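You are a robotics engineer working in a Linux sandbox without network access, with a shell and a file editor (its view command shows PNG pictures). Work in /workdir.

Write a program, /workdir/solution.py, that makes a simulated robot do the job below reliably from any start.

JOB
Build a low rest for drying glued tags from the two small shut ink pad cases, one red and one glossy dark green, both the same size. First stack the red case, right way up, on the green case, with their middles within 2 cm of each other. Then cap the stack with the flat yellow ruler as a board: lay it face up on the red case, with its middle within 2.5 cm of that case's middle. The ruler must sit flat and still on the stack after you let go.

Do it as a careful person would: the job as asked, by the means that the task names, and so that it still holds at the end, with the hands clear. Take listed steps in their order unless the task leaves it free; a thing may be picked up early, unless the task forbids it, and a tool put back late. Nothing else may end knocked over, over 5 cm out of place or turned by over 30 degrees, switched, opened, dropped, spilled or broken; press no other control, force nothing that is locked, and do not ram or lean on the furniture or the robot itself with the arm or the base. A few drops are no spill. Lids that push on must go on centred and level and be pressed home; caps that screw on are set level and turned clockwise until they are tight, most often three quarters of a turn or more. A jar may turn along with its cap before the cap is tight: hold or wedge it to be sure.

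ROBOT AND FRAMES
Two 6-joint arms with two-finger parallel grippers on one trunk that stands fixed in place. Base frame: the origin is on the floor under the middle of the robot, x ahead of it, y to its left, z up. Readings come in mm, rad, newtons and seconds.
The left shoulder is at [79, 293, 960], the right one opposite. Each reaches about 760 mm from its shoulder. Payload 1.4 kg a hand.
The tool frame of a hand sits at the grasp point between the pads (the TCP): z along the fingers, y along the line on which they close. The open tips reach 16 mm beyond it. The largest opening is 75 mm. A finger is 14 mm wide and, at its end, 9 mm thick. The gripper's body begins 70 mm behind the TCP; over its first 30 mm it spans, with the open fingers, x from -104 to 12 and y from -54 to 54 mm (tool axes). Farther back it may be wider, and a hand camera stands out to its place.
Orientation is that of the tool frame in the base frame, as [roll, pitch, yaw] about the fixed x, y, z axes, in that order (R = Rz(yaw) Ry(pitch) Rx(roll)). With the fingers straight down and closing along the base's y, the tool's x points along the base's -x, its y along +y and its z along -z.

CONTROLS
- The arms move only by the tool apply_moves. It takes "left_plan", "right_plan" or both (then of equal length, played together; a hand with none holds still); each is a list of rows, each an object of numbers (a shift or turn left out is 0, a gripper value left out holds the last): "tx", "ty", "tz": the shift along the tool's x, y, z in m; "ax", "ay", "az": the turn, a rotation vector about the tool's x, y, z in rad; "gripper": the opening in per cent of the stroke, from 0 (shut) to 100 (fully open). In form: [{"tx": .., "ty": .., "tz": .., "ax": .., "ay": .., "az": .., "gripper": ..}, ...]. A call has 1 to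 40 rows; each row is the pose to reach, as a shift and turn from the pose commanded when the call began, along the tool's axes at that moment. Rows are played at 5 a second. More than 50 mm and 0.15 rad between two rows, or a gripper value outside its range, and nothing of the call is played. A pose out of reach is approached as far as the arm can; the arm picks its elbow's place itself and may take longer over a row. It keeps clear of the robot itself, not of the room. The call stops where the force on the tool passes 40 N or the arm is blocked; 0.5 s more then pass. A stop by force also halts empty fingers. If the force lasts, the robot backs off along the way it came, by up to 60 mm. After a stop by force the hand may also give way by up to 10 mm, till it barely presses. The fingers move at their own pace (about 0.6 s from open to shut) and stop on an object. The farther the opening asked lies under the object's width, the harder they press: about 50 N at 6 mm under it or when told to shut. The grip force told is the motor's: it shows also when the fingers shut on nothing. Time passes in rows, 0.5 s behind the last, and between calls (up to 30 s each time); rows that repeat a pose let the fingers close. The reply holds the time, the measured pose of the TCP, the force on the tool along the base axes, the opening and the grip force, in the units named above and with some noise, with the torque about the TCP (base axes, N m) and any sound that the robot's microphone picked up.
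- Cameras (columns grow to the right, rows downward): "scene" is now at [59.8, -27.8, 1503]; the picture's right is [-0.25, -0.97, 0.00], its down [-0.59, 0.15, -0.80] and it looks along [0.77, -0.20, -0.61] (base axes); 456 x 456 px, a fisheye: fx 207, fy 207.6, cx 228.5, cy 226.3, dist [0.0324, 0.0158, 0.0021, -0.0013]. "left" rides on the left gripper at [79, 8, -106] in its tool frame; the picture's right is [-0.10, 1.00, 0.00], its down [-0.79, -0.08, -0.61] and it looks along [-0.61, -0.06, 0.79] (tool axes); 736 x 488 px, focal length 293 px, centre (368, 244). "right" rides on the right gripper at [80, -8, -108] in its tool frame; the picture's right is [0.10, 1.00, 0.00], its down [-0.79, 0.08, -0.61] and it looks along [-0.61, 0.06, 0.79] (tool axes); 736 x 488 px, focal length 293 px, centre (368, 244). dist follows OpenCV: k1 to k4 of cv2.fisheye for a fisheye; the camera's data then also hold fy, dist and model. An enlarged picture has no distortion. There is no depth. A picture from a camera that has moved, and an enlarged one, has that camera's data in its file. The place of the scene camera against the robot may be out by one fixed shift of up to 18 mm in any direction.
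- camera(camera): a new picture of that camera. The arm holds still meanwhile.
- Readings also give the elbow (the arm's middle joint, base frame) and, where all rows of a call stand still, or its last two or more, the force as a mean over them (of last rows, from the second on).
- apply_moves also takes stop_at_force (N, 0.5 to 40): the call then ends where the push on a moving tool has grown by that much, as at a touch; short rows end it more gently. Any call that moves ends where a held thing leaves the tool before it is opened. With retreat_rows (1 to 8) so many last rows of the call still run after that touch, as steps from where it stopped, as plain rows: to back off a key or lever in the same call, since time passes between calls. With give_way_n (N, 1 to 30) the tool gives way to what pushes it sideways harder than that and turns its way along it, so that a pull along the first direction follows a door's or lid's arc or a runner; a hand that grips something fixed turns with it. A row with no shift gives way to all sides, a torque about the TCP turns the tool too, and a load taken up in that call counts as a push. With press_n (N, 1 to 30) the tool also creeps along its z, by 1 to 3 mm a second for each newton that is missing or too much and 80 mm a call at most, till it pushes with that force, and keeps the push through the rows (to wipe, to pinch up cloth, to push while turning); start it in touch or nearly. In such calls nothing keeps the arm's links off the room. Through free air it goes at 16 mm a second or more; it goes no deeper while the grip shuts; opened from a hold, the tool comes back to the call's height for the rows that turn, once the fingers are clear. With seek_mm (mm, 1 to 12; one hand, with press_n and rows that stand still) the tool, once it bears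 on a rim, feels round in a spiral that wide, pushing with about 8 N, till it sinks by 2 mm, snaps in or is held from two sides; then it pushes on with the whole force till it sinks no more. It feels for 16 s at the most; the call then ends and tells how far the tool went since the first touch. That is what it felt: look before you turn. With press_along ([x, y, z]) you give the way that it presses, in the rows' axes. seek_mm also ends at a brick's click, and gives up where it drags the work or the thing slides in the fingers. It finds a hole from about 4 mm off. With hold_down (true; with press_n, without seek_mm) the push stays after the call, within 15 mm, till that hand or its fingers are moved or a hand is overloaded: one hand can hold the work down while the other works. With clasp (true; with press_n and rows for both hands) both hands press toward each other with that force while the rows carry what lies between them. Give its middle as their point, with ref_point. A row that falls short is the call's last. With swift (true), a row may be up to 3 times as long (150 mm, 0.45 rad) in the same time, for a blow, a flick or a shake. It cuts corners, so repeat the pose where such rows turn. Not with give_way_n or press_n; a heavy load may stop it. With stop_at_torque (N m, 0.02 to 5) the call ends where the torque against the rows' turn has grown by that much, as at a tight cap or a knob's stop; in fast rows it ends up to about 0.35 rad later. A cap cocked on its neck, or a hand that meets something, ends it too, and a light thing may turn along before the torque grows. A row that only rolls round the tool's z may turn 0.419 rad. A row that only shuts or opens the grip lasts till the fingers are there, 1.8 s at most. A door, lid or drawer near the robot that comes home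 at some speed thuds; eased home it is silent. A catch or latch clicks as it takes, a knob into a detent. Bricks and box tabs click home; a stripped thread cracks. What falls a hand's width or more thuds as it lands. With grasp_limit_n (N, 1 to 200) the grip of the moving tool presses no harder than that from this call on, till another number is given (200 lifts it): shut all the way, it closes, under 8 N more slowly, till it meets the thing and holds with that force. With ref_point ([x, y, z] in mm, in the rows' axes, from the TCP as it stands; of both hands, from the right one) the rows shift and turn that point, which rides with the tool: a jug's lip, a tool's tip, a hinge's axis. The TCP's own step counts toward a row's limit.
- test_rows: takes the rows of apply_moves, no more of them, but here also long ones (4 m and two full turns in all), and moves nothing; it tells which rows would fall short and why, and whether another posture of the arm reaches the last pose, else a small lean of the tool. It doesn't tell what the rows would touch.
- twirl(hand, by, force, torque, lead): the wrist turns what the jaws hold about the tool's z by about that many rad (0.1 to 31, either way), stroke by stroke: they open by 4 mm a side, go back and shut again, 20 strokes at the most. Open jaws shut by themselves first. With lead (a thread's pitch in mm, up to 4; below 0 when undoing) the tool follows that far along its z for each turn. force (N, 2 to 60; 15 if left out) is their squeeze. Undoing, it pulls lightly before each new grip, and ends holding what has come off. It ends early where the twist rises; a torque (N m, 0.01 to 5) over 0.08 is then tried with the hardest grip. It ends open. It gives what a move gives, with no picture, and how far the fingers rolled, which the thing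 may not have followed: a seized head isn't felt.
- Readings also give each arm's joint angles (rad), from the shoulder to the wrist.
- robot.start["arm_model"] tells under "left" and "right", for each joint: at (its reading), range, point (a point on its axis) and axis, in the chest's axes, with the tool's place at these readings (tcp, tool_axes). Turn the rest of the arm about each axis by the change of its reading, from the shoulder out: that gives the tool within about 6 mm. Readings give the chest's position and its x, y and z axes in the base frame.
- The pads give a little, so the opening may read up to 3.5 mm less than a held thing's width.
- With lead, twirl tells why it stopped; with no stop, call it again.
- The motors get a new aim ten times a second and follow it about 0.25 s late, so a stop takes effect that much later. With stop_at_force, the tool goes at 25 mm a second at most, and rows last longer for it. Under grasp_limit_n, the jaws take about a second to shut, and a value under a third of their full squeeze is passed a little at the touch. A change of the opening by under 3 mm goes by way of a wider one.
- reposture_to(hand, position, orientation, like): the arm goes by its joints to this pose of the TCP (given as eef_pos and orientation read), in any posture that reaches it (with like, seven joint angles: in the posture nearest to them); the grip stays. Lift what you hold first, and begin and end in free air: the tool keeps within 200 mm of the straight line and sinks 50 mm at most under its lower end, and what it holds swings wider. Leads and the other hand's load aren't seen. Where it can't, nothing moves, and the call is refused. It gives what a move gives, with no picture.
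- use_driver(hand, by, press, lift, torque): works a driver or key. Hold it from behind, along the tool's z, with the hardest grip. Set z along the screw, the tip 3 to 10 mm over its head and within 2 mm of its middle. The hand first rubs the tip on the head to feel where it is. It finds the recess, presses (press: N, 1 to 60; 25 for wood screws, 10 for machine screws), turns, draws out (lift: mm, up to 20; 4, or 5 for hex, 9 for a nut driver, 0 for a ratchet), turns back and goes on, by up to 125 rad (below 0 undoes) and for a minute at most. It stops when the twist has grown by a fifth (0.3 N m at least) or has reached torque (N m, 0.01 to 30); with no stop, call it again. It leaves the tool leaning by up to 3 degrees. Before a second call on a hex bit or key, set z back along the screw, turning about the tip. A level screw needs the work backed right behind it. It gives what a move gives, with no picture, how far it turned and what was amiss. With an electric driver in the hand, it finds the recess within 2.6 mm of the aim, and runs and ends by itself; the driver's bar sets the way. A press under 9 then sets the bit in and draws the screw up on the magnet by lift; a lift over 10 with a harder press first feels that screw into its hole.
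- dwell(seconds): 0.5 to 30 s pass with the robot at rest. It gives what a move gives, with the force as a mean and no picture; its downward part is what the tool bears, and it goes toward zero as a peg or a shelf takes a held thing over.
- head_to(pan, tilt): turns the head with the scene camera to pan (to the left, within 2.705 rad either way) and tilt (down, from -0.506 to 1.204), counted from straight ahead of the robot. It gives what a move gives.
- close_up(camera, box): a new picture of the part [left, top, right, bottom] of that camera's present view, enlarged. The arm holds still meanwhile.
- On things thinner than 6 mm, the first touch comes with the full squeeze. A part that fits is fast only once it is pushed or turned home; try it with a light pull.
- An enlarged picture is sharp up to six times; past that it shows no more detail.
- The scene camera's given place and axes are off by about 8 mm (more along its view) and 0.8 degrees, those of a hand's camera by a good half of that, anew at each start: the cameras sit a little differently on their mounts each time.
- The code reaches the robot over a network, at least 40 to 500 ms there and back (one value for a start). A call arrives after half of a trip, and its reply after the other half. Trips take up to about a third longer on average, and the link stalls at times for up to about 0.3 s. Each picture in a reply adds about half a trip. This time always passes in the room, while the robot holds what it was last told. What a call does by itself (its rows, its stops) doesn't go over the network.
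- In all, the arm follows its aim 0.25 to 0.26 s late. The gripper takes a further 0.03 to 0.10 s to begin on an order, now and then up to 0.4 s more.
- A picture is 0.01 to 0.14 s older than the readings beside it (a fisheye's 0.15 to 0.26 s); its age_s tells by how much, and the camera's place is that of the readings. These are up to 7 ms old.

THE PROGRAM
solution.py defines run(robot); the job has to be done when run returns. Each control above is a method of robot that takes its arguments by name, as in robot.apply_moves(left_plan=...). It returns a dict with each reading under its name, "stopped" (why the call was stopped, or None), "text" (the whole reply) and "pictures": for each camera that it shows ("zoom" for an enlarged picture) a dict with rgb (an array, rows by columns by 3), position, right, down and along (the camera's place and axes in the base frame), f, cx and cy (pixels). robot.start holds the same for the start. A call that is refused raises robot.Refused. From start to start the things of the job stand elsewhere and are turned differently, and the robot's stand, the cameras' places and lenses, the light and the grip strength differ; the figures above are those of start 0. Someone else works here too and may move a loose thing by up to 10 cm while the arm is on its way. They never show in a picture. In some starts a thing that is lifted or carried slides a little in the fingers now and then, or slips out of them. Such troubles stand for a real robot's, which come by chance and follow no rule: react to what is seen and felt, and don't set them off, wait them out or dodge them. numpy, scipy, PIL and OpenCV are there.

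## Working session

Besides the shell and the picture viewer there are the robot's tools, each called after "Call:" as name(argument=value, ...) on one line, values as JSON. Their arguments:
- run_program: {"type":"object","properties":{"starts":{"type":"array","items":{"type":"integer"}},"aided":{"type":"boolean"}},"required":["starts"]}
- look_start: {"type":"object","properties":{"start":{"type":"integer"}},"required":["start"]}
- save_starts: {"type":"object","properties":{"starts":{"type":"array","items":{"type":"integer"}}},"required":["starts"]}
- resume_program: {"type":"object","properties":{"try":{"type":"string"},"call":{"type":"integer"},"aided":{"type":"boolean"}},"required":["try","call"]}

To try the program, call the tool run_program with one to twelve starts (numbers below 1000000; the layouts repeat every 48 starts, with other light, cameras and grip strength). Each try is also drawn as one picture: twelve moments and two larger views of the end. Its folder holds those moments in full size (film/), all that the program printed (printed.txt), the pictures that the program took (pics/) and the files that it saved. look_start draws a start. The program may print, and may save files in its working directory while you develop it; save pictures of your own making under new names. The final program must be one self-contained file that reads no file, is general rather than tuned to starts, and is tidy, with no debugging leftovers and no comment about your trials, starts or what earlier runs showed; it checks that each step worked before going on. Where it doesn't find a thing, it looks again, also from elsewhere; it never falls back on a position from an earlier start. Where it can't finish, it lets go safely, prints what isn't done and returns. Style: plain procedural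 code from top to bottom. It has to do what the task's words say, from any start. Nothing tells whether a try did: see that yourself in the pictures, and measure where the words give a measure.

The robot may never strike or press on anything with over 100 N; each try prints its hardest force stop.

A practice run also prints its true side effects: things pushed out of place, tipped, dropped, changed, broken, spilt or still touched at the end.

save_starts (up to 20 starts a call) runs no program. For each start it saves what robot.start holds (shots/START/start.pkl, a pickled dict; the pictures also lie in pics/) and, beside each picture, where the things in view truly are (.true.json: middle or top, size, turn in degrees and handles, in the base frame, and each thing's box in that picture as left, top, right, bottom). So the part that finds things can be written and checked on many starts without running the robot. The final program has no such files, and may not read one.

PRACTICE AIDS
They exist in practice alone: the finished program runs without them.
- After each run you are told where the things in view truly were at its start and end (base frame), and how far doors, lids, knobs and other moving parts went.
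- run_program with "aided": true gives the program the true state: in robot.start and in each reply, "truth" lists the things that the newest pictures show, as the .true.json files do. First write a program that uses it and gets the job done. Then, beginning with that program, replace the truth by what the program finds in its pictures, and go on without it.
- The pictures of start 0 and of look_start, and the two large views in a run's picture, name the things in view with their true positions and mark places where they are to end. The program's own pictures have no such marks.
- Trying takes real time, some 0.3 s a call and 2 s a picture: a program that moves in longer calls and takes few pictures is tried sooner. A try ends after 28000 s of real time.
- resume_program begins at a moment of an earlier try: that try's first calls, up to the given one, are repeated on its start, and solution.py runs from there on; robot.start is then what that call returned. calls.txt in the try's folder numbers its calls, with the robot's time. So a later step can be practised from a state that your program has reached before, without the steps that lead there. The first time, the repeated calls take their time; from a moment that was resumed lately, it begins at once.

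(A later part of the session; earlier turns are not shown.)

View /workdir/pics/e.png

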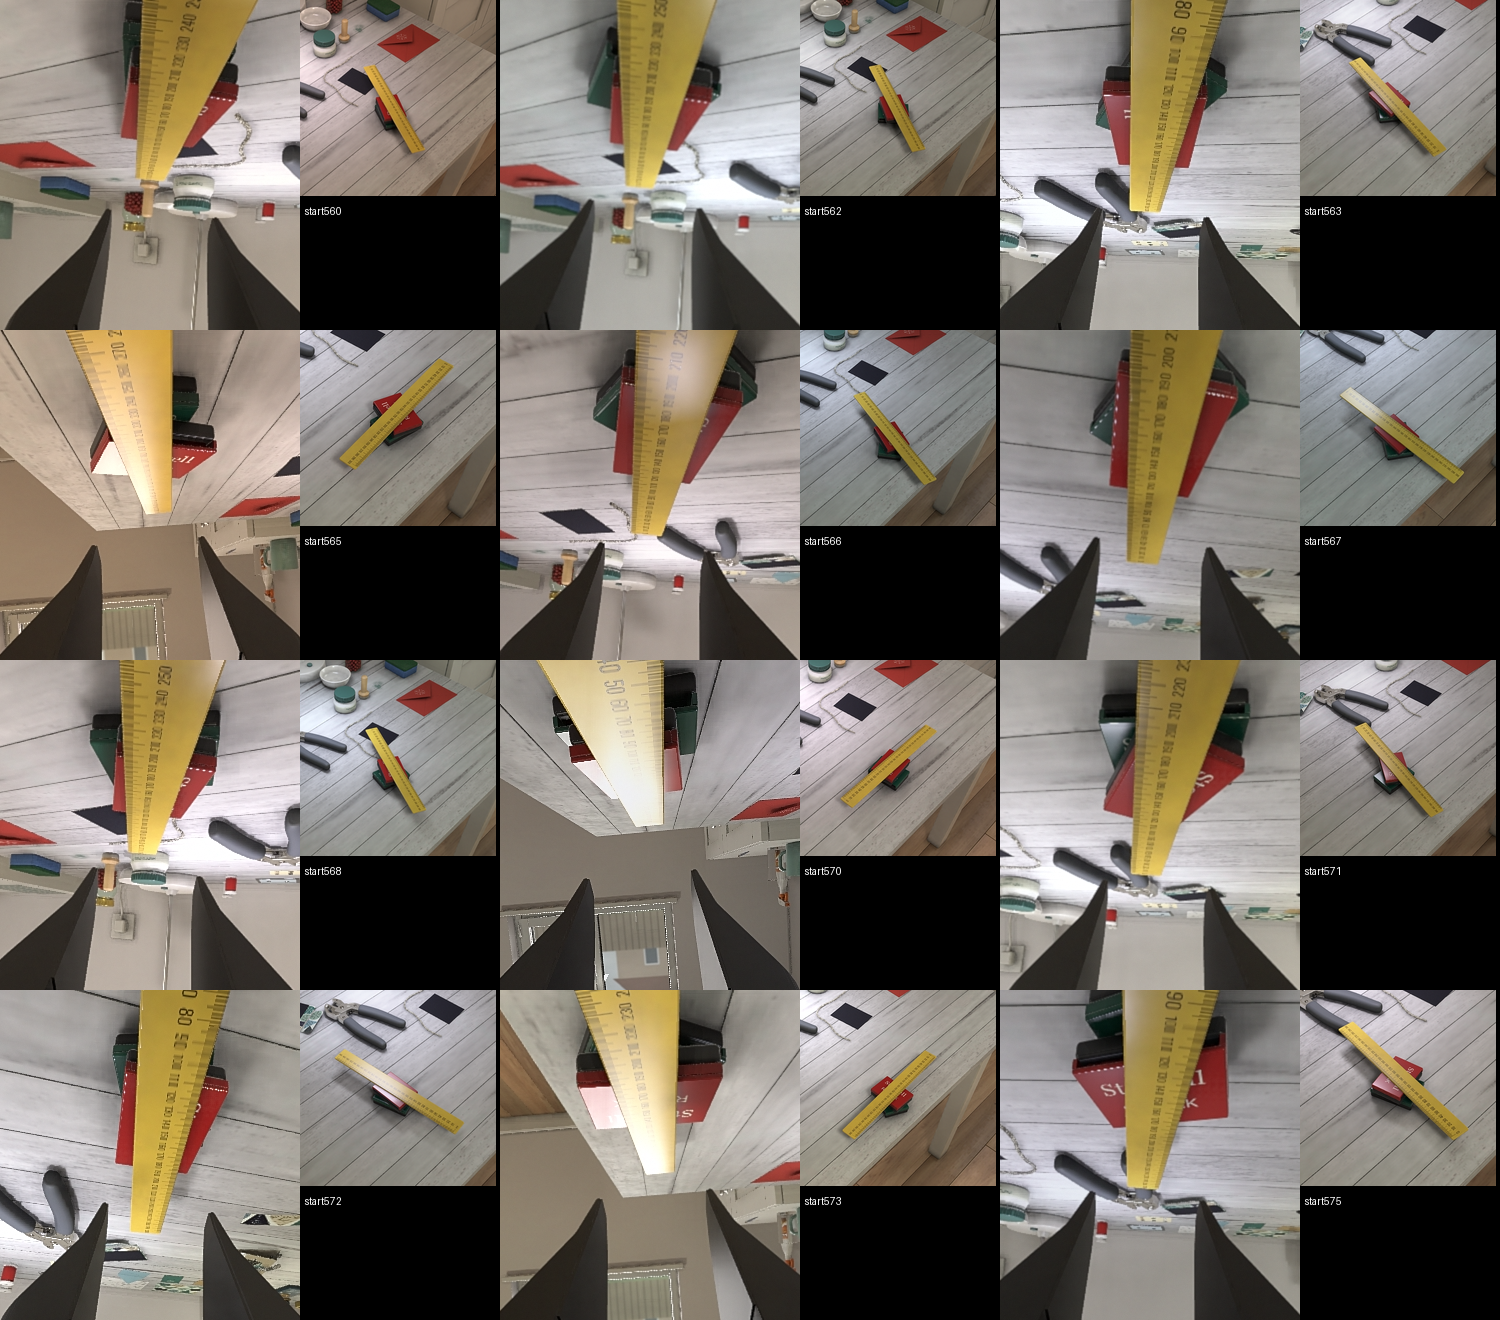

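```bash
cd /workdir; sed -n 520,1010p solution.py
```

```text
        strength = np.maximum(-slope(view.tint[name]), 0) / 0.1
    lean = int(min(1.5 * radius, 0.15 * np.linalg.norm(run))) + 1
    middle, skew = np.meshgrid(np.arange(4, len(offsets) - 4), np.arange(-lean, lean + 1), indexing="ij")
    lines = np.clip(np.rint(middle[..., None] + skew[..., None] * (share - 0.5)).astype(int), 0, len(offsets) - 1)
    rows = np.arange(count)
    scores = (strength / (1 + strength))[rows, lines].mean(-1) * (1 - 0.3 * (offsets[middle] / (radius + 1)) ** 2)
    line = lines[np.unravel_index(scores.argmax(), scores.shape)]
    strong = strength[rows, line] > 0.25
    if strong.sum() < count / 3:
        return record

    window = np.clip(line[:, None] + np.arange(-3, 4), 0, len(offsets) - 1)
    change = slope(view.rgb)[rows[:, None], window]
    change = (change * change.sum(1, keepdims=True)).sum(-1)
    change = np.maximum(change - 0.35 * change.max(1, keepdims=True), 0) + 1e-9
    found = (change * offsets[window]).sum(1) / change.sum(1)
    weights = strong.astype(float)
    scatter = 0.4 + (look == "rim") * 0.1 * view.f / ((carry_points(T, points) - eye[:3, 3]) @ eye[:3, 2])
    for _ in range(3):
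        coefficients = np.polyfit(share, found, 1, w=weights)
        weights = strong / np.hypot(1, (np.polyval(coefficients, share) - found) / scatter)
    pair = np.nonzero(weights > 0.4)[0]
    if len(pair) >= count / 3:
        pair = pair[[len(pair) // 8, -1 - len(pair) // 8]]
        record.points = points[pair]
        record.pixels = pixels[pair] + np.polyval(coefficients, share[pair])[:, None] * normal
        record.play = 0.25 + play * view.f / ((carry_points(T, record.points) - eye[:3, 3]) @ eye[:3, 2])
    return record


def misfit(view, eye, T, record):
    return (project(view, eye, carry_points(T, record.points)) - record.pixels) @ record.normal / record.play


def solve(groups_of, x, scale):
    """Robust least squares from x on; gives the solution and its covariance.

    groups_of gives pairs of residuals and their tolerance. A group far beyond its tolerance,
    such as a wrong edge or a thing that was moved, pulls only weakly.
    """
    def residuals(values):
        return np.concatenate([part for part, _ in groups_of(values)])

    for turn in range(15):
        if turn % 5 == 0:
            base = residuals(x)
            slopes = np.column_stack([residuals(x + step) - base for step in np.diag(1e-4 * scale)]) / 1e-4
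        groups = groups_of(x)
        weights = np.concatenate([np.full(len(part), 1 / (1 + part @ part / tolerance ** 2))
                                  for part, tolerance in groups])
        inverse = np.linalg.inv(slopes.T * weights @ slopes + 1e-6 * np.eye(len(x)))
        x = x - scale * (inverse @ (slopes.T * weights) @ np.concatenate([part for part, _ in groups]))
    return x, inverse * np.outer(scale, scale)


def fit(view, eye_of, start, error, covariance, things, others, radii):
    """Fit the camera's error and the things' poses to the edges in the view.

    The error begins at start and is expected at error, within covariance; its new estimate and
    covariance are returned. Each thing has a pose T to begin at, an expected pose and a spread.
    It gets its fitted T, and the numbers of its edges that are in sight, that are found and that match.
    """
    whiten = np.linalg.cholesky(np.linalg.inv(covariance)).T
    names, count = list(things), len(error)
    free = {name: np.nonzero(things[name].spread)[0] for name in names}
    cuts = np.cumsum([count] + [len(free[name]) for name in names])[:-1]
    x, scale = [start], [np.sqrt(np.diag(covariance))]
    for name in names:
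        offset = np.linalg.inv(things[name].expected) @ things[name].T
        x.append(np.r_[offset[:3, 3], rotvec_of(offset)][free[name]])
        scale.append(things[name].spread[free[name]])
    x, scale = np.concatenate(x), np.concatenate(scale)

    def unpack(values):
        parts = np.split(values, cuts)
        poses = {}
        for name, part in zip(names, parts[1:]):
            step = np.zeros(6)
            step[free[name]] = part
            poses[name] = things[name].expected @ pose(step[:3], step[3:])
        return eye_of(parts[0]), poses

    def groups_of(values):
        eye, poses = unpack(values)
        return ([(whiten @ (values[:count] - error), np.inf)]
                + [(part, 2.0) for part in np.split(values / scale, cuts)[1:]]
                + [(misfit(view, eye, poses[r.name], r), max(2.0, radius / 1.5)) for r in seen])

    for radius in radii:
        eye, poses = unpack(x)
        records, scene = [], {**others, **poses}
        for name in names:
            clear = hidden_by(view, eye, name, poses[name], scene)
            cases = [carry_points(T, corners(key)) for key, T in scene.items() if key not in (name, "ruler")]
            apart = cover(view, eye, cases, clear)
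            for edge in outline(name, (np.linalg.inv(poses[name]) @ eye)[:3, 3]):
                mask = apart if edge[2] == "dark" else clear
                records.append(find_edge(view, eye, name, edge, poses[name], mask, radius))
        records = [record for record in records if record is not None]
        seen = [record for record in records if record.pixels is not None]
        x, spread = solve(groups_of, x, scale)
    eye, poses = unpack(x)
    for name in names:
        thing = things[name]
        thing.T = poses[name]
        thing.in_sight = sum(record.name == name for record in records)
        thing.found = sum(record.name == name for record in seen)
        thing.matched = sum(r.name == name and np.abs(misfit(view, eye, thing.T, r)).max() < 2.2 for r in seen)
    return x[:count], spread[:count, :count]


def calibrate_mount(view):
    """Find where the hand's camera really sits from the outline of the fingers; tells whether that worked."""
    side, opening = view.camera, state.reply[view.camera + "_gripper_width"]
    edges = [(finger_points(edge[:2], opening, sign), edge[2] * [1, sign, 1], "dark", 0.1)
             for edge in FINGER_EDGES for sign in (-1, 1)]
    spread = np.array([4, 4, 10, 0.002, 0.002, 0.002])
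    x, everywhere = np.zeros(6), np.ones(view.shape, np.float32)

    def mount(values):
        return state.given_mount[side] @ pose(values[:3], values[3:])

    def groups_of(values):
        return [(values / spread, np.inf)] + [(misfit(view, mount(values), np.eye(4), r), radius) for r in seen]

    for radius in (24, 12, 5, 3):
        used = edges[2:] if radius > 12 else edges
        records = [find_edge(view, mount(x), None, edge, np.eye(4), everywhere, radius) for edge in used]
        seen = [record for record in records if record is not None and record.pixels is not None]
        x, _ = solve(groups_of, x, spread)
    good = sum(np.abs(misfit(view, mount(x), np.eye(4), record)).max() < 2 for record in seen) >= 6
    if good:
        state.mount[side] = mount(x)
    return good


# ---------------------------------------------------------------- finding things

def lying(T, last):
    """A thing to be fitted from T on, that was last seen at the pose last, or never."""
    if last is not None and abs(wrap(heading(T) - heading(last))) > np.pi / 2:
        T = T @ flat_pose(0, 0, 0, np.pi)
    give = 0.0 if is_level(T) else 1.0
    if last is not None and is_level(T) == is_level(last) and abs(T[2, 3] - last[2, 3]) <= 4 * give + 0.01:
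        expected, shift, turn = last, 5.0, 1.2 * DEG
    else:
        expected, shift, turn = T, 30.0, 15 * DEG
    spread = np.array([shift, shift, 3 * give, 4 * DEG * give, 3 * DEG * give, turn])
    return SimpleNamespace(T=T, expected=expected, spread=spread)


def merit(view, eye, name, thing, others):
    """Rating of a fitted thing by its edges and by the colours of what shows of it: 0 if it isn't there."""
    clear = hidden_by(view, eye, name, thing.T, others)
    shown = sample(clear, project(view, eye, carry_points(thing.T, top_points(name)))[None]).mean()
    stayed = thing.spread[0] < 10 and gap_between(thing.T, thing.expected) < 12
    if stayed:
        fits = thing.matched >= 2 and thing.found >= 0.6 * thing.in_sight
    else:
        fits = thing.matched >= max(3 if shown >= 0.4 else 5, 0.6 * thing.in_sight)
    if not fits or name == "ruler" and runs_on(view, eye, thing.T, clear, 9):
        return 0.0
    inside = clear > cover(view, eye, [carry_points(thing.T, corners(name))], clear, 1)
    colour = view.colour[name][inside]
    solid = np.maximum.reduce([colour, 0.8 * view.glare[inside], view.dark[inside] * (name != "ruler")])
    if len(colour) < 40 or colour.mean() < 0.08 or solid.mean() < 0.5:
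        return 0.0
    return (thing.matched / thing.in_sight + solid.mean()) / 2


def read_face(view, eye, others):
    """Note which way up the ruler lies, if enough of it shows: only its face bears dark marks."""
    T = state.things["ruler"]
    x, y = np.meshgrid(np.arange(-148.0, 149), np.arange(-13.5, 14, 3))
    pixels = project(view, eye, carry_points(T, np.stack([x, y, 0 * x + SIZE["ruler"][2]], -1)))
    shown = sample(hidden_by(view, eye, "ruler", T, others) * view.colour["ruler"], pixels) > 0.3
    shown = cv2.erode(np.uint8(shown), np.ones((1, 15), np.uint8)) > 0
    if shown.mean() > 0.4:
        marks = cv2.morphologyEx(sample(view.light, pixels), cv2.MORPH_BLACKHAT, np.ones((1, 11), np.uint8))
        state.face_up = np.quantile(marks[shown], 0.97) > 0.06


def all_poses(view):
    """Where the things are believed to be as the view was taken."""
    poses = dict(state.things)
    if state.held:
        side = state.held.side
        read = view.read if view.camera == side else tool_reading(side, state.reply)
        poses[state.held.name] = true_pose(side, read, state.error[side]) @ state.held.T
    return poses


def locate(view, name, guesses=None):
    """Find a thing in the view, and correct the camera's pose by it and by the other things in sight.

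    Without guesses it is sought where it was last seen and then, little turned, round about.
    Tells whether it was found.
    """
    camera, others = view.camera, all_poses(view)
    error, covariance = state.error[camera], state.covariance[camera]
    last = others.pop(name, None)

    def eye_of(values):
        return camera_pose(view, values)

    def candidates():
        eye = eye_of(error)
        clear = hidden_by(view, eye, name, guesses[0] if guesses else last, others)
        if last is not None:
            yield last
        for T in guesses or [last]:
            yield refine(view, eye, name, clear, T)[1]
        if not guesses:
            yield from [T for score, T in search(view, eye, name, clear, last)
                        if score > 0.2 and abs(wrap(heading(T) - heading(last), np.pi)) < 25 * DEG][:4]

    best = SimpleNamespace(merit=0.0)
    for T in candidates():
        thing = lying(T, last)
        thing.error, _ = fit(view, eye_of, error, error, covariance, {name: thing}, others, (10, 5, 3))
        thing.merit = merit(view, eye_of(thing.error), name, thing, others)
        plausible = (abs(resting(name, thing.T)[2, 3] - thing.T[2, 3]) < 7
                     and (thing.error - error) @ np.linalg.solve(covariance, thing.error - error) < 40
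                     and (thing.merit > 0.67 or last is not None and gap_between(thing.T, last) < 150))
        if plausible and thing.merit > best.merit + 0.03:
            best = thing
        if best.merit > 0.85:
            break
    if not best.merit:
        return False

    things, eye = {name: best}, eye_of(best.error)
    others[name] = best.T
    for key, T in state.things.items():
        if key != name:
            score, start = climb(view, eye, key, hidden_by(view, eye, key, T, others), T, (24, 24, 4 * DEG), (9, 9, 5))
            things[key] = lying(start if score > 0.5 else T, T)
    starts = {key: thing.T for key, thing in things.items()}
    while True:
        for key, thing in things.items():
            thing.T = starts[key]
        new_error, new_covariance = fit(view, eye_of, best.error, error, covariance, things, others, (5, 3))
        poor = [key for key in things if not merit(view, eye_of(new_error), key, things[key], others)]
        if not poor:
            break
        if poor == [name] and len(things) == 1:
            return False
        things = {key: thing for key, thing in things.items() if key == name or key not in poor and name not in poor}
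    state.error[camera], state.covariance[camera] = new_error, new_covariance
    state.things.update({key: thing.T for key, thing in things.items()})
    state.seen.update(key for key, thing in things.items() if key == name or thing.matched >= 3)
    if name == "ruler":
        read_face(view, eye_of(new_error), others)
    return True


def likest_hold(view, name, T):
    """The pose, turned and slid from T in the fingers, at which the held thing covers most of its colour."""
    eye, everywhere = state.mount[view.camera], np.ones(view.shape, np.float32)
    gain = (view.colour[name] + view.face[name] - 1) * view.clear
    if name == "red":
        gain = np.maximum(gain, view.dark * view.clear - 0.5)
    pad = np.array([0, 0, TIP_REACH - 3 if name == "ruler" else 0])

    def covered(option):
        return -(gain * cover(view, eye, [carry_points(option, corners(name))], everywhere, 1)).sum()

    for angles in (np.arange(-24, 25, 3), np.arange(-2, 3)):
        T = max((turn_about(pad, [0, angle * DEG, 0]) @ T for angle in sorted(angles, key=abs)), key=covered)
    return T


def base_shows(view, T):
    """Tells whether the dark base of a case held at T is right under its lid, as far as the hand's camera can see."""
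    eye, (length, width, _) = state.mount[view.camera], SIZE["red"]
    x, _, height = (np.linalg.inv(T) @ eye)[:3, 3]
    z, y = grid(np.linspace(3, LID_RIM - 2, 4), np.linspace(4 - width / 2, width / 2 - 4, 15))
    wall = carry_points(T, np.c_[0 * y + np.sign(x) * length / 2, y, z]).reshape(3, -1, 3)
    return abs(x) - length / 2 < 0.45 * height or sample(view.dark, project(view, eye, wall)).mean(1).min() > 0.4


def check_hold(view):
    """Measure where the held thing sits in the fingers now and how far it has sunk; tells whether it shows there."""
    held = state.held
    held.sunk = np.inf
    spread = np.array([10, 0, 6, 0, 6 * DEG, 0] if held.name == "red" else [0, 1.5, 6, 1.5 * DEG, 6 * DEG, 1.5 * DEG])
    bare = SimpleNamespace(**{**vars(view), "clear": np.ones_like(view.clear) if held.name == "red" else view.clear})
    for start in (held.T, likest_hold(view, held.name, held.taken))[held.name == "ruler":]:
        thing = SimpleNamespace(T=start, expected=start, spread=spread)
        fit(bare, lambda values: state.mount[held.side] @ pose(values), np.zeros(3), np.zeros(3), 0.01 * np.eye(3),
            {held.name: thing}, {}, (20, 10, 5, 3) if held.name == "red" else (12, 6, 4))
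        sunk = (np.linalg.inv(thing.T) - np.linalg.inv(held.taken))[2] @ [0, 0, TIP_REACH, 1]
        slid = np.linalg.inv(held.taken) @ thing.T
        plausible = base_shows(view, thing.T) if held.name == "red" else sunk > -5
        if plausible and alike(slid, np.eye(4), 30, 35 * DEG) and thing.matched >= max(2, 0.6 * thing.in_sight):
            held.T, held.sunk = thing.T, sunk
            return True
    return False

# ---------------------------------------------------------------- moving

def hand(side):
    """Best estimate of the tool's true pose."""
    return true_pose(side, tool_reading(side, state.reply), state.error[side])


def path(side, start, goal, step):
    """Poses from start to goal; the hand swings round the way that the wrist can follow."""
    arm = [np.arctan2(*(T[1::-1, 3] - SHOULDER[side][1::-1])) for T in (start, goal)]
    swing = wrap(heading(goal) - arm[1]) - wrap(heading(start) - arm[0]) + arm[1] - arm[0]
    lean = rotvec_of(np.linalg.inv(start) @ pose(rotvec=-swing * UP) @ goal)
    shift = goal[:3, 3] - start[:3, 3]
    count = 1 + int(max(np.linalg.norm(shift) / step, (abs(swing) + np.linalg.norm(lean)) / (step / 300)))
    return [pose(t * shift) @ turn_about(start[:3, 3], t * swing * UP) @ start @ pose(rotvec=t * lean)
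            for t in np.arange(1, count + 1) / count]


def within_reach(side, aim):
    """The commanded pose, shifted toward the shoulder or away from it if the arm would else fall short of it."""
    options = flat_pose(*np.outer(wrist_axes(side, aim)[1], sorted(range(-60, 60), key=abs)), 0) @ aim
    return options[np.argmax(joint_room(side, options, as_read=True) > 0.3)]


def play(side, aims, opening=None):
    """Command the arm through these poses, given as it reads them; tells whether it ran to the end."""
    for first in range(0, len(aims), 20):
        rows, back = [], np.linalg.inv(state.aim[side])
        for aim in aims[first:first + 20]:
            step = back @ aim
            values = np.r_[step[:3, 3] / 1000, rotvec_of(step)].tolist()
            rows.append(dict(zip(("tx", "ty", "tz", "ax", "ay", "az"), values)))
            if opening is not None:
                rows[-1]["gripper"] = float(np.clip(100 * opening / STROKE, 0, 100))
        try:
            state.reply = state.robot.apply_moves(**{side + "_plan": rows})
        except state.robot.Refused as refusal:
            print(f"A move was refused: {refusal}")
            return False
        if state.reply["stopped"] or "out of reach" in state.reply["text"]:
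            state.aim[side] = tool_reading(side, state.reply)
            return False
        state.aim[side] = aim
    return True


def move(side, *goals, step=35.0, opening=None):
    """Move the tool through these true poses, unless the last is out of reach; tells whether it got there."""
    aims = [state.aim[side]]
    for goal in goals:
        for aim in path(side, aims[-1], within_reach(side, read_pose(side, goal)), step):
            aims += path(side, aims[-1], within_reach(side, aim), 44.0)
    return joint_room(side, aims[-1], as_read=True) > -15 and play(side, aims[1:] + aims[-1:], opening)


def miss(side, goal):
    """Shift and turn, in base axes, that the tool still has to make."""
    now = hand(side)
    return goal[:3, 3] - now[:3, 3], rotvec_of(goal @ np.linalg.inv(now))


def push_aim(side, shift, turn=(0, 0, 0), step=12.0):
    """Shift and turn the commanded pose from where it is."""
    aim = state.aim[side]
    aims = path(side, aim, within_reach(side, pose(shift) @ turn_about(aim[:3, 3], turn) @ aim), step)
    return play(side, aims + aims[-1:])


def lower(side, goal, way, beyond):
    """Ease the tool along way to goal and up to beyond farther, but only until something bears it.

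    Tells whether it was borne. That shows in the force or, where the arm is soft, in the aim running
    ahead of the tool by more than joint friction explains.
    """
    free_lag, free_force = 5.0, state.reply[side + "_contact_force"] @ way
    for _ in range(30):
        shift, turn = miss(side, goal)
        left = shift @ way + beyond
        if left < 1.2:
            return False
        before = tool_reading(side, state.reply)[:3, 3]
        if not push_aim(side, 0.6 * (shift - (shift @ way) * way) + np.clip(left / 2, 1.5, 3) * way, 0.6 * turn):
            return True
        now = tool_reading(side, state.reply)[:3, 3]
        lag = (state.aim[side][:3, 3] - now) @ way
        if free_force - state.reply[side + "_contact_force"] @ way > 10:
            push_aim(side, -2.5 * way)
            return True
        if (now - before) @ way > 1.0:
            free_lag = max(lag, 3.0)
        elif lag > free_lag + (6.0 if shift @ way < 6 else 10.0):
            return True
    return False


def unload(side, angle):
    """Turn the aim up about the shoulder, whose friction holds the arm back most."""
    pitch_axis = wrist_axes(side, state.aim[side])[2]
    return play(side, [turn_about(SHOULDER[side], -angle * pitch_axis) @ state.aim[side]] * 2)


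def relax(side):
    """Take the aim back to the height at which the tool is, so that it stops pressing."""
    now = tool_reading(side, state.reply)[:3, 3]
    return unload(side, (now[2] - state.aim[side][2, 3]) / np.linalg.norm((now - SHOULDER[side])[:2]))


def rise(side, height, way=UP):
    """Draw the tool back gently from where it is; tells whether that went through."""
    start = hand(side)
    if not (relax(side) and unload(side, 0.018) and push_aim(side, 14 * way, step=5.0)):
        return False
    shift, turn = miss(side, pose(height * way) @ start)
    return push_aim(side, shift, turn, step=12.0)


def set_opening(side, opening, rows=5):
    play(side, [state.aim[side]] * rows, opening)
    return state.reply[side + "_gripper_width"]


def hand_pose(x, y, z, yaw, tilt):
    """Tool poses whose fingers close level and lean from straight down by tilt, pointing toward yaw."""
    tilt = np.asarray(tilt, float)
    lean = np.zeros(tilt.shape + (4, 4))
    lean[..., 0, 0] = lean[..., 2, 2] = -np.cos(tilt)
    lean[..., 0, 2], lean[..., 2, 0] = np.sin(tilt), -np.sin(tilt)
    lean[..., 1, 1] = lean[..., 3, 3] = 1
    return flat_pose(x, y, z, yaw) @ lean


def park(side):
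    """Take the hand up and to its side, out of the head camera's view of the table."""
    now, sign = hand(side), np.sign(SHOULDER[side][1])
    rest = hand_pose(235, sign * 570, TABLE + 230, sign * 0.8, 0.1)
    clear = now @ pose((0, 0, -max(TABLE + 130 - now[2, 3], 0) / max(-now[2, 2], 0.7)))
    if np.linalg.norm(rest[:3, 3] - now[:3, 3]) > 25:
        move(side, clear, rest, step=40.0, opening=None if state.held and state.held.side == side else STROKE)


# ---------------------------------------------------------------- looking

def hand_view(side):
    view = make_view(side, state.robot.camera(camera=side)["pictures"][side])
    if not state.calibrated[side] and state.reply[side + "_gripper_width"] > STROKE - 5:
        state.calibrated[side] = calibrate_mount(view)
        view.clear = past_gripper(view, state.reply[side + "_gripper_width"])
    away = np.linalg.inv(state.last_view[side]) @ view.read
    change = min(0.1 + np.linalg.norm(away[:3, 3]) / 300 + np.linalg.norm(rotvec_of(away)), 1.0)
    state.covariance[side] = state.covariance[side] + change * np.diag(ARM_DRIFT ** 2)
    state.last_view[side] = view.read
    return view


def head_view(point, half):
    """An enlarged picture of the head camera round a point; half is half its width in the camera's pixels."""
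    picture = state.head_picture
    x, y, z = (np.linalg.inv(lens_pose(picture)) @ np.r_[point, 1])[:3]
    angle = np.arctan2(np.hypot(x, y), z)
    angle *= np.polyval([*picture.get("dist", [])[::-1], 1], angle ** 2)
    pixel = [picture["cx"], picture["cy"]] + picture["f"] * angle * np.array([x, y]) / max(np.hypot(x, y), 1e-6)
    pixel = np.clip(pixel, half, np.array(picture["rgb"].shape[1::-1]) - half)
    box = [int(value) for value in (*(pixel - half), *(pixel + half))]
    state.covariance["scene"] = state.covariance["scene"] + np.diag((0.1 * HEAD_SPREAD) ** 2)
    return make_view("scene", state.robot.close_up(camera="scene", box=box)["pictures"]["zoom"])


def turn_head(pan, tilt):
    state.reply = state.robot.head_to(pan=pan, tilt=tilt)
    state.head_picture = state.robot.camera(camera="scene")["pictures"]["scene"]


def close_view(name, T):
    return head_view(T[:3, 3], 48 if name == "ruler" else 38)


def find_anywhere(view, name):
    """Seek a thing in the whole of a view; the head camera checks each likely place close up."""
    eye = camera_pose(view, state.error[view.camera])
    found = [T for score, T in search(view, eye, name, view.clear) if score > 0.3]
    for _ in range(3):
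        if found:
            here = [T for T in found if gap_between(T, found[0]) < 60]
            found = [T for T in found if gap_between(T, here[0]) >= 60]
            if locate(close_view(name, here[0]) if view.camera == "scene" else view, name, here[:4]):
                return True
    return False


def begin(robot):
    start = robot.start
    state.robot, state.reply, state.things, state.seen, state.held = robot, start, {}, set(), None
```

```bash
cd /workdir; sed -n 1010,1500p solution.py
```

```text
    state.robot, state.reply, state.things, state.seen, state.held = robot, start, {}, set(), None
    state.face_up, state.grips = True, 0
    state.aim = {side: tool_reading(side, start) for side in SHOULDER}
    state.last_view = dict(state.aim)
    state.given_mount = {side: np.linalg.inv(state.aim[side]) @ lens_pose(start["pictures"][side]) for side in SHOULDER}
    state.mount = dict(state.given_mount)
    state.lens = {side: SimpleNamespace(camera=side, f=picture["f"], shape=picture["rgb"].shape[:2],
                                        centre=np.array([picture["cx"], picture["cy"]]))
                  for side, picture in start["pictures"].items()}
    state.sighted = {side: False for side in SHOULDER}
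    state.calibrated = {side: False for side in SHOULDER}
    state.error = {"scene": np.zeros(6), "left": np.zeros(7), "right": np.zeros(7)}
    state.covariance = {key: np.diag((HEAD_SPREAD if key == "scene" else ARM_SPREAD) ** 2) for key in state.error}


# ---------------------------------------------------------------- planning

def grips(name):
    """Ways to hold a thing across its width, as tool poses in its frame, and a cost for each."""
    flip, back, tilt = grid([0, np.pi], np.linspace(-0.6, 1.4, 11) * GRIP_RANGE[name],
                            DEG * np.array([-20, -10, 0, 10, 20, 28, 35, 40, 44, 47, 50]))
    height = TIP_CLEARANCE[name] + TIP_REACH * np.cos(tilt) + TIP_HALF_WIDTH * np.abs(np.sin(tilt))
    poses = flat_pose(0, 0, 0, flip) @ hand_pose(TIP_REACH * -np.sin(tilt) - back, 0, height, 0, tilt)
    return poses, (back / GRIP_RANGE[name]) ** 2 + (tilt / (50 * DEG)) ** 4 + np.maximum(-tilt, 0)


def penalty(margin, scale):
    return np.where(margin > 2, 4 * np.exp(-np.maximum(margin, 0) / scale), np.inf)


def distance_to(name, T, points):
    length, width, height = SIZE[name]
    local = carry_points(np.linalg.inv(T), points) - height / 2 * UP
    return np.linalg.norm(np.maximum(np.abs(local) - np.array([length, width, height]) / 2, 0), axis=-1)


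def room(side, tools):
    """How far these tool poses are from the arm's limits, and the camera behind the hand from the robot's plate."""
    return np.minimum(joint_room(side, tools), tools[..., 0, :] @ state.mount[side][:, 3] - PLATE[:, 0].max() - 16)


def hand_cost(side, name, tools, crowded=True):
    """Cost of having the hand at these poses: by its reach and, if crowded, by its nearness to other things."""
    cost = penalty(room(side, tools), 10.0)
    if crowded:
        fingers = [np.c_[finger_points(FINGER_BALLS[:, :3], OPENING[name], sign), FINGER_BALLS[:, 3]]
                   for sign in (-1, 1)]
        balls, reached = np.vstack([BODY_BALLS] + fingers), np.isfinite(cost)
        points = carry_points(tools[reached], balls[:, :3])
        cost[reached] += penalty((points[..., 2] - TABLE - balls[:, 3])[:, :len(BODY_BALLS)].min(-1) + 2, 2.0)
        for other, T in state.things.items():
            if other != name:
                underneath = name in state.things and state.things[name][2, 3] > T[2, 3] + SIZE[other][2] / 3
                clearance = (distance_to(other, T, points) - balls[:, 3]).min(-1)
                cost[reached] += penalty(clearance + 2 + 6 * underneath, 5.0)
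    return cost


def approaches(side, name, tools):
    """For each of these grips, the tool pose with which to come down on the thing where it lies, and its cost.

    Where the wrist can't stand square to a case it comes a little askew, and the pads turn the case as they shut.
    """
    skews = DEG * np.array([0, -6, 6, -10, 10, -14, 14, -18, 18] if name == "red" else [0])[:, None]
    skewed = flat_pose(0, 0, 0, skews) @ tools
    skewed[..., 3] = tools[..., 3]
    overlap = SIZE[name][0] / 2 + 10 - np.abs(tools[:, 0, 3]) - SIZE[name][1] / 2 * np.tan(np.abs(skews))
    costs = hand_cost(side, name, state.things[name] @ skewed)
    costs += np.where(skews == 0, 0, 3 + (skews / (9 * DEG)) ** 2 + penalty(overlap - 8, 5.0))
    return skewed[costs.argmin(0), np.arange(len(tools))], costs.min(0)


def goals_on(side, support):
    """Poses for a thing on top of the support, and their costs: it may stop a little short of the middle."""
    T = state.things[support]
    short, yaw = grid([0, 4, 8, 12], np.arange(0, np.pi, 5 * DEG))
    towards = SHOULDER[side] - T[:3, 3]
    x, y = T[:2, 3, None] + short * towards[:2, None] / np.linalg.norm(towards[:2])
    yaw = np.r_[yaw, yaw + np.pi] + heading(T)
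    return flat_pose(np.tile(x, 2), np.tile(y, 2), T[2, 3] + SIZE[support][2], yaw), np.tile(short / 6, 2) ** 2


def footprints(name, poses):
    """Points of the table under a thing at these poses and a little round it."""
    length, width, _ = SIZE[name]
    points = carry_points(poses, top_points(name) * [1 + 40 / length, 1 + 70 / width, 0])
    points[..., 2] = TABLE
    return points


def clutter_at(points):
    """Share of each set of points that was not bare table when the head camera last looked."""
    view = state.wide
    return 1 - sample(view.bare, project(view, camera_pose(view, state.error["scene"]), points)).mean(1)


def from_edge(poses):
    """How far the table under these poses is from its edge, past which the head camera saw a wide stretch of floor."""
    view, points = state.wide, poses[:, :3, 3] * [1, 1, 0] + TABLE * UP
    eye = camera_pose(view, state.error["scene"])
    floor = cv2.morphologyEx(np.uint8(1 - view.bare), cv2.MORPH_OPEN, np.ones((51, 51), np.uint8))
    pixels = sample(cv2.distanceTransform(1 - floor, cv2.DIST_L2, 5), project(view, eye, points)[None])[0]
    return pixels * np.linalg.norm(points - eye[:3, 3], axis=1) / view.f


def free_spots(name):
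    """Poses in which to lay a thing on the table, and their costs."""
    x, y, yaw = grid(np.arange(380, 621, 40), np.arange(-160, 201, 40), np.arange(0, 2 * np.pi, 15 * DEG))
    spots = flat_pose(x, y + state.middle, TABLE, yaw)
    costs = 20 * clutter_at(footprints(name, spots))
    if state.held and state.held.origin[2, 3] < TABLE + 1:
        spots, costs = np.r_[spots, [state.held.origin]], np.r_[costs, 0]
    points = footprints(name, spots)
    for other, T in state.things.items():
        if other != name:
            costs = costs + penalty(distance_to(other, T, points).min(1), 5.0)
    best = np.argsort(costs)[:800]
    return spots[best], costs[best]


def choose(name, support, sides):
    """The cheapest next carry of a thing: straight to its support, or to a spot on the table for a new grip.

    With no support the thing is only laid aside.
    """
    tools, grip_costs = grips(name)
    now = hand(state.held.side) @ state.held.T if state.held else state.things[name]

    def cheapest(side, goals, goal_costs, final):
        if state.held:
            options = holds = np.linalg.inv([state.held.T, state.held.taken])
            costs = np.array([0, 6])
        else:
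            options, costs = approaches(side, name, tools)
            holds, costs = tools, costs + grip_costs
        swing = np.abs(wrap(heading(goals) - heading(now)))
        ending = hand_cost(side, name, goals[:, None] @ holds, crowded=not final)
        total = costs + (goal_costs + 0.2 * swing)[:, None] + ending
        goal, grip = np.unravel_index(total.argmin(), total.shape)
        return SimpleNamespace(side=side, grip=options[grip], goal=goals[goal], final=final, cost=total.min())

    def onward(side, spots):
        goals, goal_costs = goals_on(side, support)
        ending = (goal_costs[:, None] + hand_cost(side, name, goals[:, None] @ tools, crowded=False)).min(0)
        return (grip_costs + ending + hand_cost(side, name, spots[:, None] @ tools)).min(1)

    plans = [cheapest(side, *goals_on(side, support), True) for side in sides if support]
    if all(plan.cost > DETOUR_COST for plan in plans):
        spots, costs = free_spots(name)
        if support:
            costs = costs + DETOUR_COST + np.minimum(*(onward(side, spots) for side in SHOULDER))
        elif state.held:
            costs = costs + gap_between(spots, now) / 30
        plans += [cheapest(side, spots, costs, False) for side in sides]
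    return min(plans, key=lambda plan: plan.cost)


def handover():
    """The cheapest way to turn the held ruler over: tilt it, and let the other hand pinch it and tilt it on."""
    giver, taker = state.held.side, OTHER[state.held.side]
    spots, spot_costs = free_spots("ruler")
    giving, plans = np.linalg.inv(state.held.T), []
    for sign, along, lean, flip in zip(*grid([-1, 1], giving[0, 3] + [-95, 95], [-0.4, 0, 0.4], [0, np.pi])):
        pinch = pose((along, 5 * sign, 0), (sign * np.pi / 2, 0, 0))
        taking = pinch @ pose(rotvec=(0, lean, 0)) @ pose(rotvec=flip * UP)
        rulers = [spots @ pose(height * UP, (sign * roll * DEG, 0, 0))
                  for height, roll in ((50, 45), (55, 90), (30, 130))]
        give, takes = rulers[0] @ giving, [ruler @ taking for ruler in rulers]
        apart = (wrist_axes(giver, give)[0] - wrist_axes(taker, takes[0])[0])[:, 1] * np.sign(SHOULDER[giver][1])
        costs = (spot_costs + abs(lean) + penalty(145 - abs(along), 20.0) + penalty(apart - 130, 30.0)
                 + hand_cost(giver, "ruler", give) + sum(hand_cost(taker, "ruler", tools) for tools in takes))
        best = costs.argmin()
        plans.append(SimpleNamespace(give=give[best], takes=[tools[best] for tools in takes], cost=costs[best]))
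    return min(plans, key=lambda plan: plan.cost)


def viewpoint(side, name, near, lowest, margin):
    """A tool pose at least lowest above near, and close to it, from which the hand's camera sees the thing well.

    If it can be, margin pixels round the thing are in sight too.
    """
    ahead, aside, up = grid(np.arange(-180, 61, 20), np.arange(-150, 151, 25), lowest + np.arange(0, 91, 30))
    shifts = np.c_[ahead, aside, up] @ flat_pose(0, 0, 0, heading(near))[:3, :3].T
    poses = flat_pose(*shifts.T, 0) @ near
    lens, eye = state.lens[side], state.mount[side]
    clear = past_gripper(lens, state.reply[side + "_gripper_width"] if state.held else OPENING.get(name, STROKE))
    if state.held:
        clear = cover(lens, eye, [carry_points(state.held.T, corners(state.held.name))], clear)
    clear = cv2.blur(clear, (2 * margin + 1,) * 2, borderType=cv2.BORDER_CONSTANT)
    seen_as = np.linalg.inv(poses) @ state.things[name]
    shown = sum(sample(clear, project(lens, eye, carry_points(seen_as, points))).mean(1)
                for points in (corners(name), top_points(name))) / 2
    cost = np.linalg.norm(shifts, axis=1) / 100 - 8 * shown + np.minimum(penalty(room(side, poses), 5.0), 50)
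    if state.held:
        carried = poses @ state.held.T
        cost += 2 * clutter_at(footprints(state.held.name, carried)) + 6 * np.exp(-from_edge(carried) / 50)
    return poses[cost.argmin()]


# ---------------------------------------------------------------- the job

def holding():
    """Tells whether the held thing is still in the fingers."""
    held = state.held
    if held and abs(state.reply[held.side + "_gripper_width"] - SIZE[held.name][1] + 1) > 5:
        print(f"Lost hold of {TITLE[held.name]}.")
        state.held = None
    return state.held is not None


def look_at(side, name, near, lowest):
    """Bring the hand's camera to a view of a thing from above the tool pose near, and locate it."""
    opening = None if state.held else OPENING.get(name, STROKE) if state.calibrated[side] else STROKE
    for extra, margin in ((0, 20 if state.sighted[side] else 60), (50, 70)):
        if not move(side, viewpoint(side, name, near, lowest + extra, margin), opening=opening):
            return False
        view = hand_view(side)
        if holding():
            check_hold(view)
        if locate(view, name):
            return True
    return False


def sight(side, name):
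    """First look with an arm: steep and from high up, because its readings may still be far out."""
    place = state.things[name][:3, 3]
    out = place - SHOULDER[side]
    near = hand_pose(*place, np.arctan2(out[1], out[0]), np.interp(np.linalg.norm(out[:2]), [450, 700], [0.1, 0.5]))
    state.sighted[side] = look_at(side, name, near, 140)
    return state.sighted[side]


def reach_for(plan, name):
    """Bring the open fingers down round a thing, watching that it stays put; tells whether they are there."""
    side, before = plan.side, state.things[name]
    up = before[:3, 2]

    def grasp(height=0.0):
        return pose(height * up) @ state.things[name] @ plan.grip

    def unmoved():
        return locate(hand_view(side), name, [state.things[name]]) and alike(before, state.things[name], 14, 6 * DEG)

    if not (move(side, raised(grasp(30), 30), grasp(30), step=20.0, opening=OPENING[name]) and unmoved()):
        return False
    on_table = before[2, 3] < TABLE + 1
    if not move(side, grasp(14), step=10.0):
        return False
    borne = lower(side, grasp(), -up, 0.0 if name == "red" else 8.0 if on_table else 4.0)
    there = unmoved()
    if there and name == "ruler":  # its ends are out of the hand's sight
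        view = close_view(name, state.things[name])
        there = not runs_on(view, camera_pose(view, state.error["scene"]), state.things[name], view.clear, 14)
    left = miss(side, grasp())[0]
    return there and abs(left @ grasp()[:3, 1]) < 8 and -left @ up < 5 and (borne or name == "red" or not on_table)


def grip(side, name):
    """Shut the fingers on a thing and lift it; tells whether it came along."""
    origin = state.things.pop(name)
    T = np.linalg.inv(hand(side)) @ origin
    T = turn_about(T[:3, 3], np.cross(T[:3, 1], [0, np.sign(T[1, 1]), 0])) @ T  # the pads square and centre it
    T[1, 3] = 0
    state.held = SimpleNamespace(side=side, name=name, origin=origin, T=T, taken=T)
    state.grips += 1
    set_opening(side, 0, rows=7)
    if holding():
        check_hold(hand_view(side))
        state.held.taken = state.held.T
        rise(side, LIFT[name])
    if holding():
        check_hold(hand_view(side))
        return True
    set_opening(side, OPENING[name])
    rise(side, 55)
    return False


def take(side, name, support):
    """Pick a thing up in the way that best suits laying it on the support; tells whether it is held."""
    if not state.sighted[side] and not sight(side, name):
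        return False
    for _ in range(4):
        plan = choose(name, support, [side])
        expected = state.things[name] @ plan.grip
        if plan.cost == np.inf or not look_at(side, name, expected, 70):
            return False
        plan = choose(name, support, [side])
        if plan.cost == np.inf:
            return False
        if alike(expected, state.things[name] @ plan.grip, 25, 15 * DEG):
            if reach_for(plan, name):
                return grip(side, name)
            rise(side, 55)
    return False


def plan_carry(support):
    """Where the held thing goes next: to its support or a spot on the table, and failing these straight down.

    A case that has sunk in the fingers can swing open and hang by its lid, so it is laid down for a new grip.
    """
    held = state.held
    loose = held.name == "red" and held.sunk > 6 and state.grips < 5
    if loose:
        print("The red case doesn't sit well in the fingers; laying it down for a new grip.")
    plan = choose(held.name, None if loose else support, [held.side])
    if plan.cost == np.inf:
        plan = choose(held.name, None, [held.side])
    if plan.cost == np.inf:
        plan.goal, plan.grip = resting(held.name, hand(held.side) @ held.T), np.linalg.inv(held.taken)
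    return plan


def set_down(plan, support):
    """Lower the held thing onto its goal, watching that the support stays put; tells whether it is there."""
    side, name = plan.side, state.held.name

    def tool(height):
        return raised(plan.goal, height) @ plan.grip

    above = np.clip(-miss(side, tool(0))[0][2], 35, LIFT[name])
    if not (move(side, tool(above), tool(18), step=20.0) and holding()):
        return False
    view = hand_view(side)
    if check_hold(view):
        measured = np.linalg.inv(state.held.T)
        if hand_cost(side, name, (plan.goal @ measured)[None], crowded=not plan.final) < np.inf:
            plan.grip = measured
    if plan.final:
        before = state.things[support]
        locate(view, support)
        if not alike(before, state.things[support], 25, 10 * DEG):
            return False
        plan.goal = pose(state.things[support][:3, 3] - before[:3, 3]) @ plan.goal
    if plan.final and name == "ruler":  # only the head sees how far along it is held
        held = state.held
        T, sign = hand(side) @ held.T, -np.sign(held.T[0, 0])
        view = close_view(name, T)
        slid = pose((sign * far_end(view, camera_pose(view, state.error["scene"]), T, sign), 0, 0))
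        held.T, held.taken, plan.grip = held.T @ slid, held.taken @ slid, np.linalg.inv(slid) @ plan.grip
    borne = lower(side, tool(0), -UP, 8.0 if name == "red" else 0.0)
    left = miss(side, tool(0))[0]
    return not plan.final or name == "ruler" or borne and left[2] > -10


def let_go():
    """Open the fingers, draw the hand back and see where the thing lies."""
    side, name = state.held.side, state.held.name
    relax(side)
    check_hold(hand_view(side))
    state.things[name], state.held = resting(name, hand(side) @ state.held.T), None
    set_opening(side, SIZE[name][1] + 6, rows=3)
    set_opening(side, OPENING[name], rows=4)
    rise(side, 60)
    locate(hand_view(side), name)


def put(support):
    """Carry the held thing to its support and let go of it; if that can't be done, lay it on the table."""
    side = state.held.side
    for target in (support, support, support, None, None):
        plan = plan_carry(target)
        if plan.final:
            found = look_at(side, support, plan.goal @ plan.grip, 45 if support == "green" else 35)
            if not holding():
                return
            ready = found and (support == "green" or state.things[support][2, 3] > TABLE + 10)
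            plan = plan_carry(support if ready else None)
        if set_down(plan, support):
            break
        if holding():
            rise(side, 30)
        if not holding():
            return
    if holding():
        let_go()


def turn_over():
    """Turn the held ruler over by passing it to the other hand; it stays held if that can't be done."""
    giver, taker = state.held.side, OTHER[state.held.side]
    plan = handover()
    if plan.cost == np.inf or not (move(giver, raised(plan.give, 35), plan.give, step=20.0) and holding()):
        return
    takes = [pose(-miss(giver, plan.give)[0]) @ plan.takes[0]] + plan.takes[1:]
    before = takes[0] @ pose((0, 0, -70))
    if not (move(taker, raised(before, 80), before, opening=OPENING["ruler"]) and move(taker, takes[0], step=12.0)):
        park(taker)
        return
    push_aim(taker, *miss(taker, takes[0]))
    set_opening(taker, 0, rows=7)
    set_opening(giver, OPENING["ruler"])
    state.held = None
    move(giver, hand(giver) @ pose((0, 0, -70)), step=15.0)
    park(giver)
    move(taker, *takes[1:], step=20.0)
    set_opening(taker, 25)
    move(taker, hand(taker) @ pose((0, 0, -70)), step=10.0)


def unseen():
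    return [name for name in SIZE if name not in state.seen]


def survey():
    """Find all things: with the head camera, and what that doesn't show with those of the hands."""
    state.seen = set()
    for side in SHOULDER:
        park(side)
    for pan in (0.0, -0.5, 0.5):
        if unseen():
            turn_head(pan, 0.95)
            view = head_view([560 * np.cos(pan), 560 * np.sin(pan), TABLE], 85)
            for name in 2 * list(SIZE)[::-1]:
                if name in unseen() and name in state.things:
                    locate(close_view(name, state.things[name]), name)
                if name in unseen():
                    find_anywhere(view, name)
    for side, sign in (("right", -1), ("left", 1)):
        for x, y, tilt in ((480, 130, 0.2), (340, 130, 0.0), (400, 480, 0.1)):
            if unseen():
                move(side, hand_pose(x, sign * y, TABLE + 190, np.arctan2(sign * (y - 300), x), tilt), opening=STROKE)
                view = hand_view(side)
                for name in unseen():
                    if not (name in state.things and locate(view, name)):
                        find_anywhere(view, name)
        park(side)
    if unseen() == ["green"] and "green" in state.things and lies_on("red", "green", 30):
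        state.seen.add("green")  # it is hidden under the red case


def lies_on(name, support, within):
    T, base = state.things[name], state.things[support]
    return is_level(T) and abs(T[2, 3] - base[2, 3] - SIZE[support][2]) < 3 and gap_between(T, base) < within


def next_step():
    """The thing to move next and its support, or None when the job is done."""
    if not lies_on("red", "green", 16):
        return ("ruler", None) if state.things["ruler"][2, 3] > TABLE + 1 else ("red", "green")
    if not state.face_up:
        return "ruler", None
    return None if lies_on("ruler", "red", 18) else ("ruler", "red")


def build():
    """Look and carry in turn until the rest stands; gives what is amiss, or None."""
    for turn in range(ROUNDS + 1):
        survey()
        if unseen():
            return "could not find " + " and ".join(TITLE[name] for name in unseen())
        step = next_step()
        if step is None:
            return None
        name, support = step
        state.middle = np.mean([T[1, 3] for T in state.things.values()]) / 2  # between the things and straight ahead
        state.wide = head_view([560, state.middle, TABLE], 85)
        plan = choose(name, support, SHOULDER)
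        if plan.cost == np.inf:  # an arm's reach is known well only once it has looked for itself
            for side in SHOULDER:
                sight(side, name)
                park(side)
            plan = choose(name, support, SHOULDER)
        if plan.cost == np.inf or turn == ROUNDS:
            return f"could not lay {TITLE[name]} on {TITLE.get(support, 'the table')}"
        turning = name == "ruler" and not state.face_up
        if turning:
            sight(OTHER[plan.side], name)
            park(OTHER[plan.side])
        if take(plan.side, name, support) and turning:
            turn_over()
        if holding():
            put(support)


def run(robot):
    begin(robot)
    try:
        trouble = build()
    except robot.Refused as refusal:
        trouble = f"a call was refused ({refusal})"
        if holding():
            put(None)
    if trouble is None:
        print("The red case lies on the green one, and the ruler on top.")
    elif {"red", "green"} <= set(state.things) and lies_on("red", "green", 16):
        print(f"The cases are stacked, but the ruler is not in place on them: {trouble}.")
    else:
        print(f"The cases are not stacked and the ruler is not in place: {trouble}.")
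```

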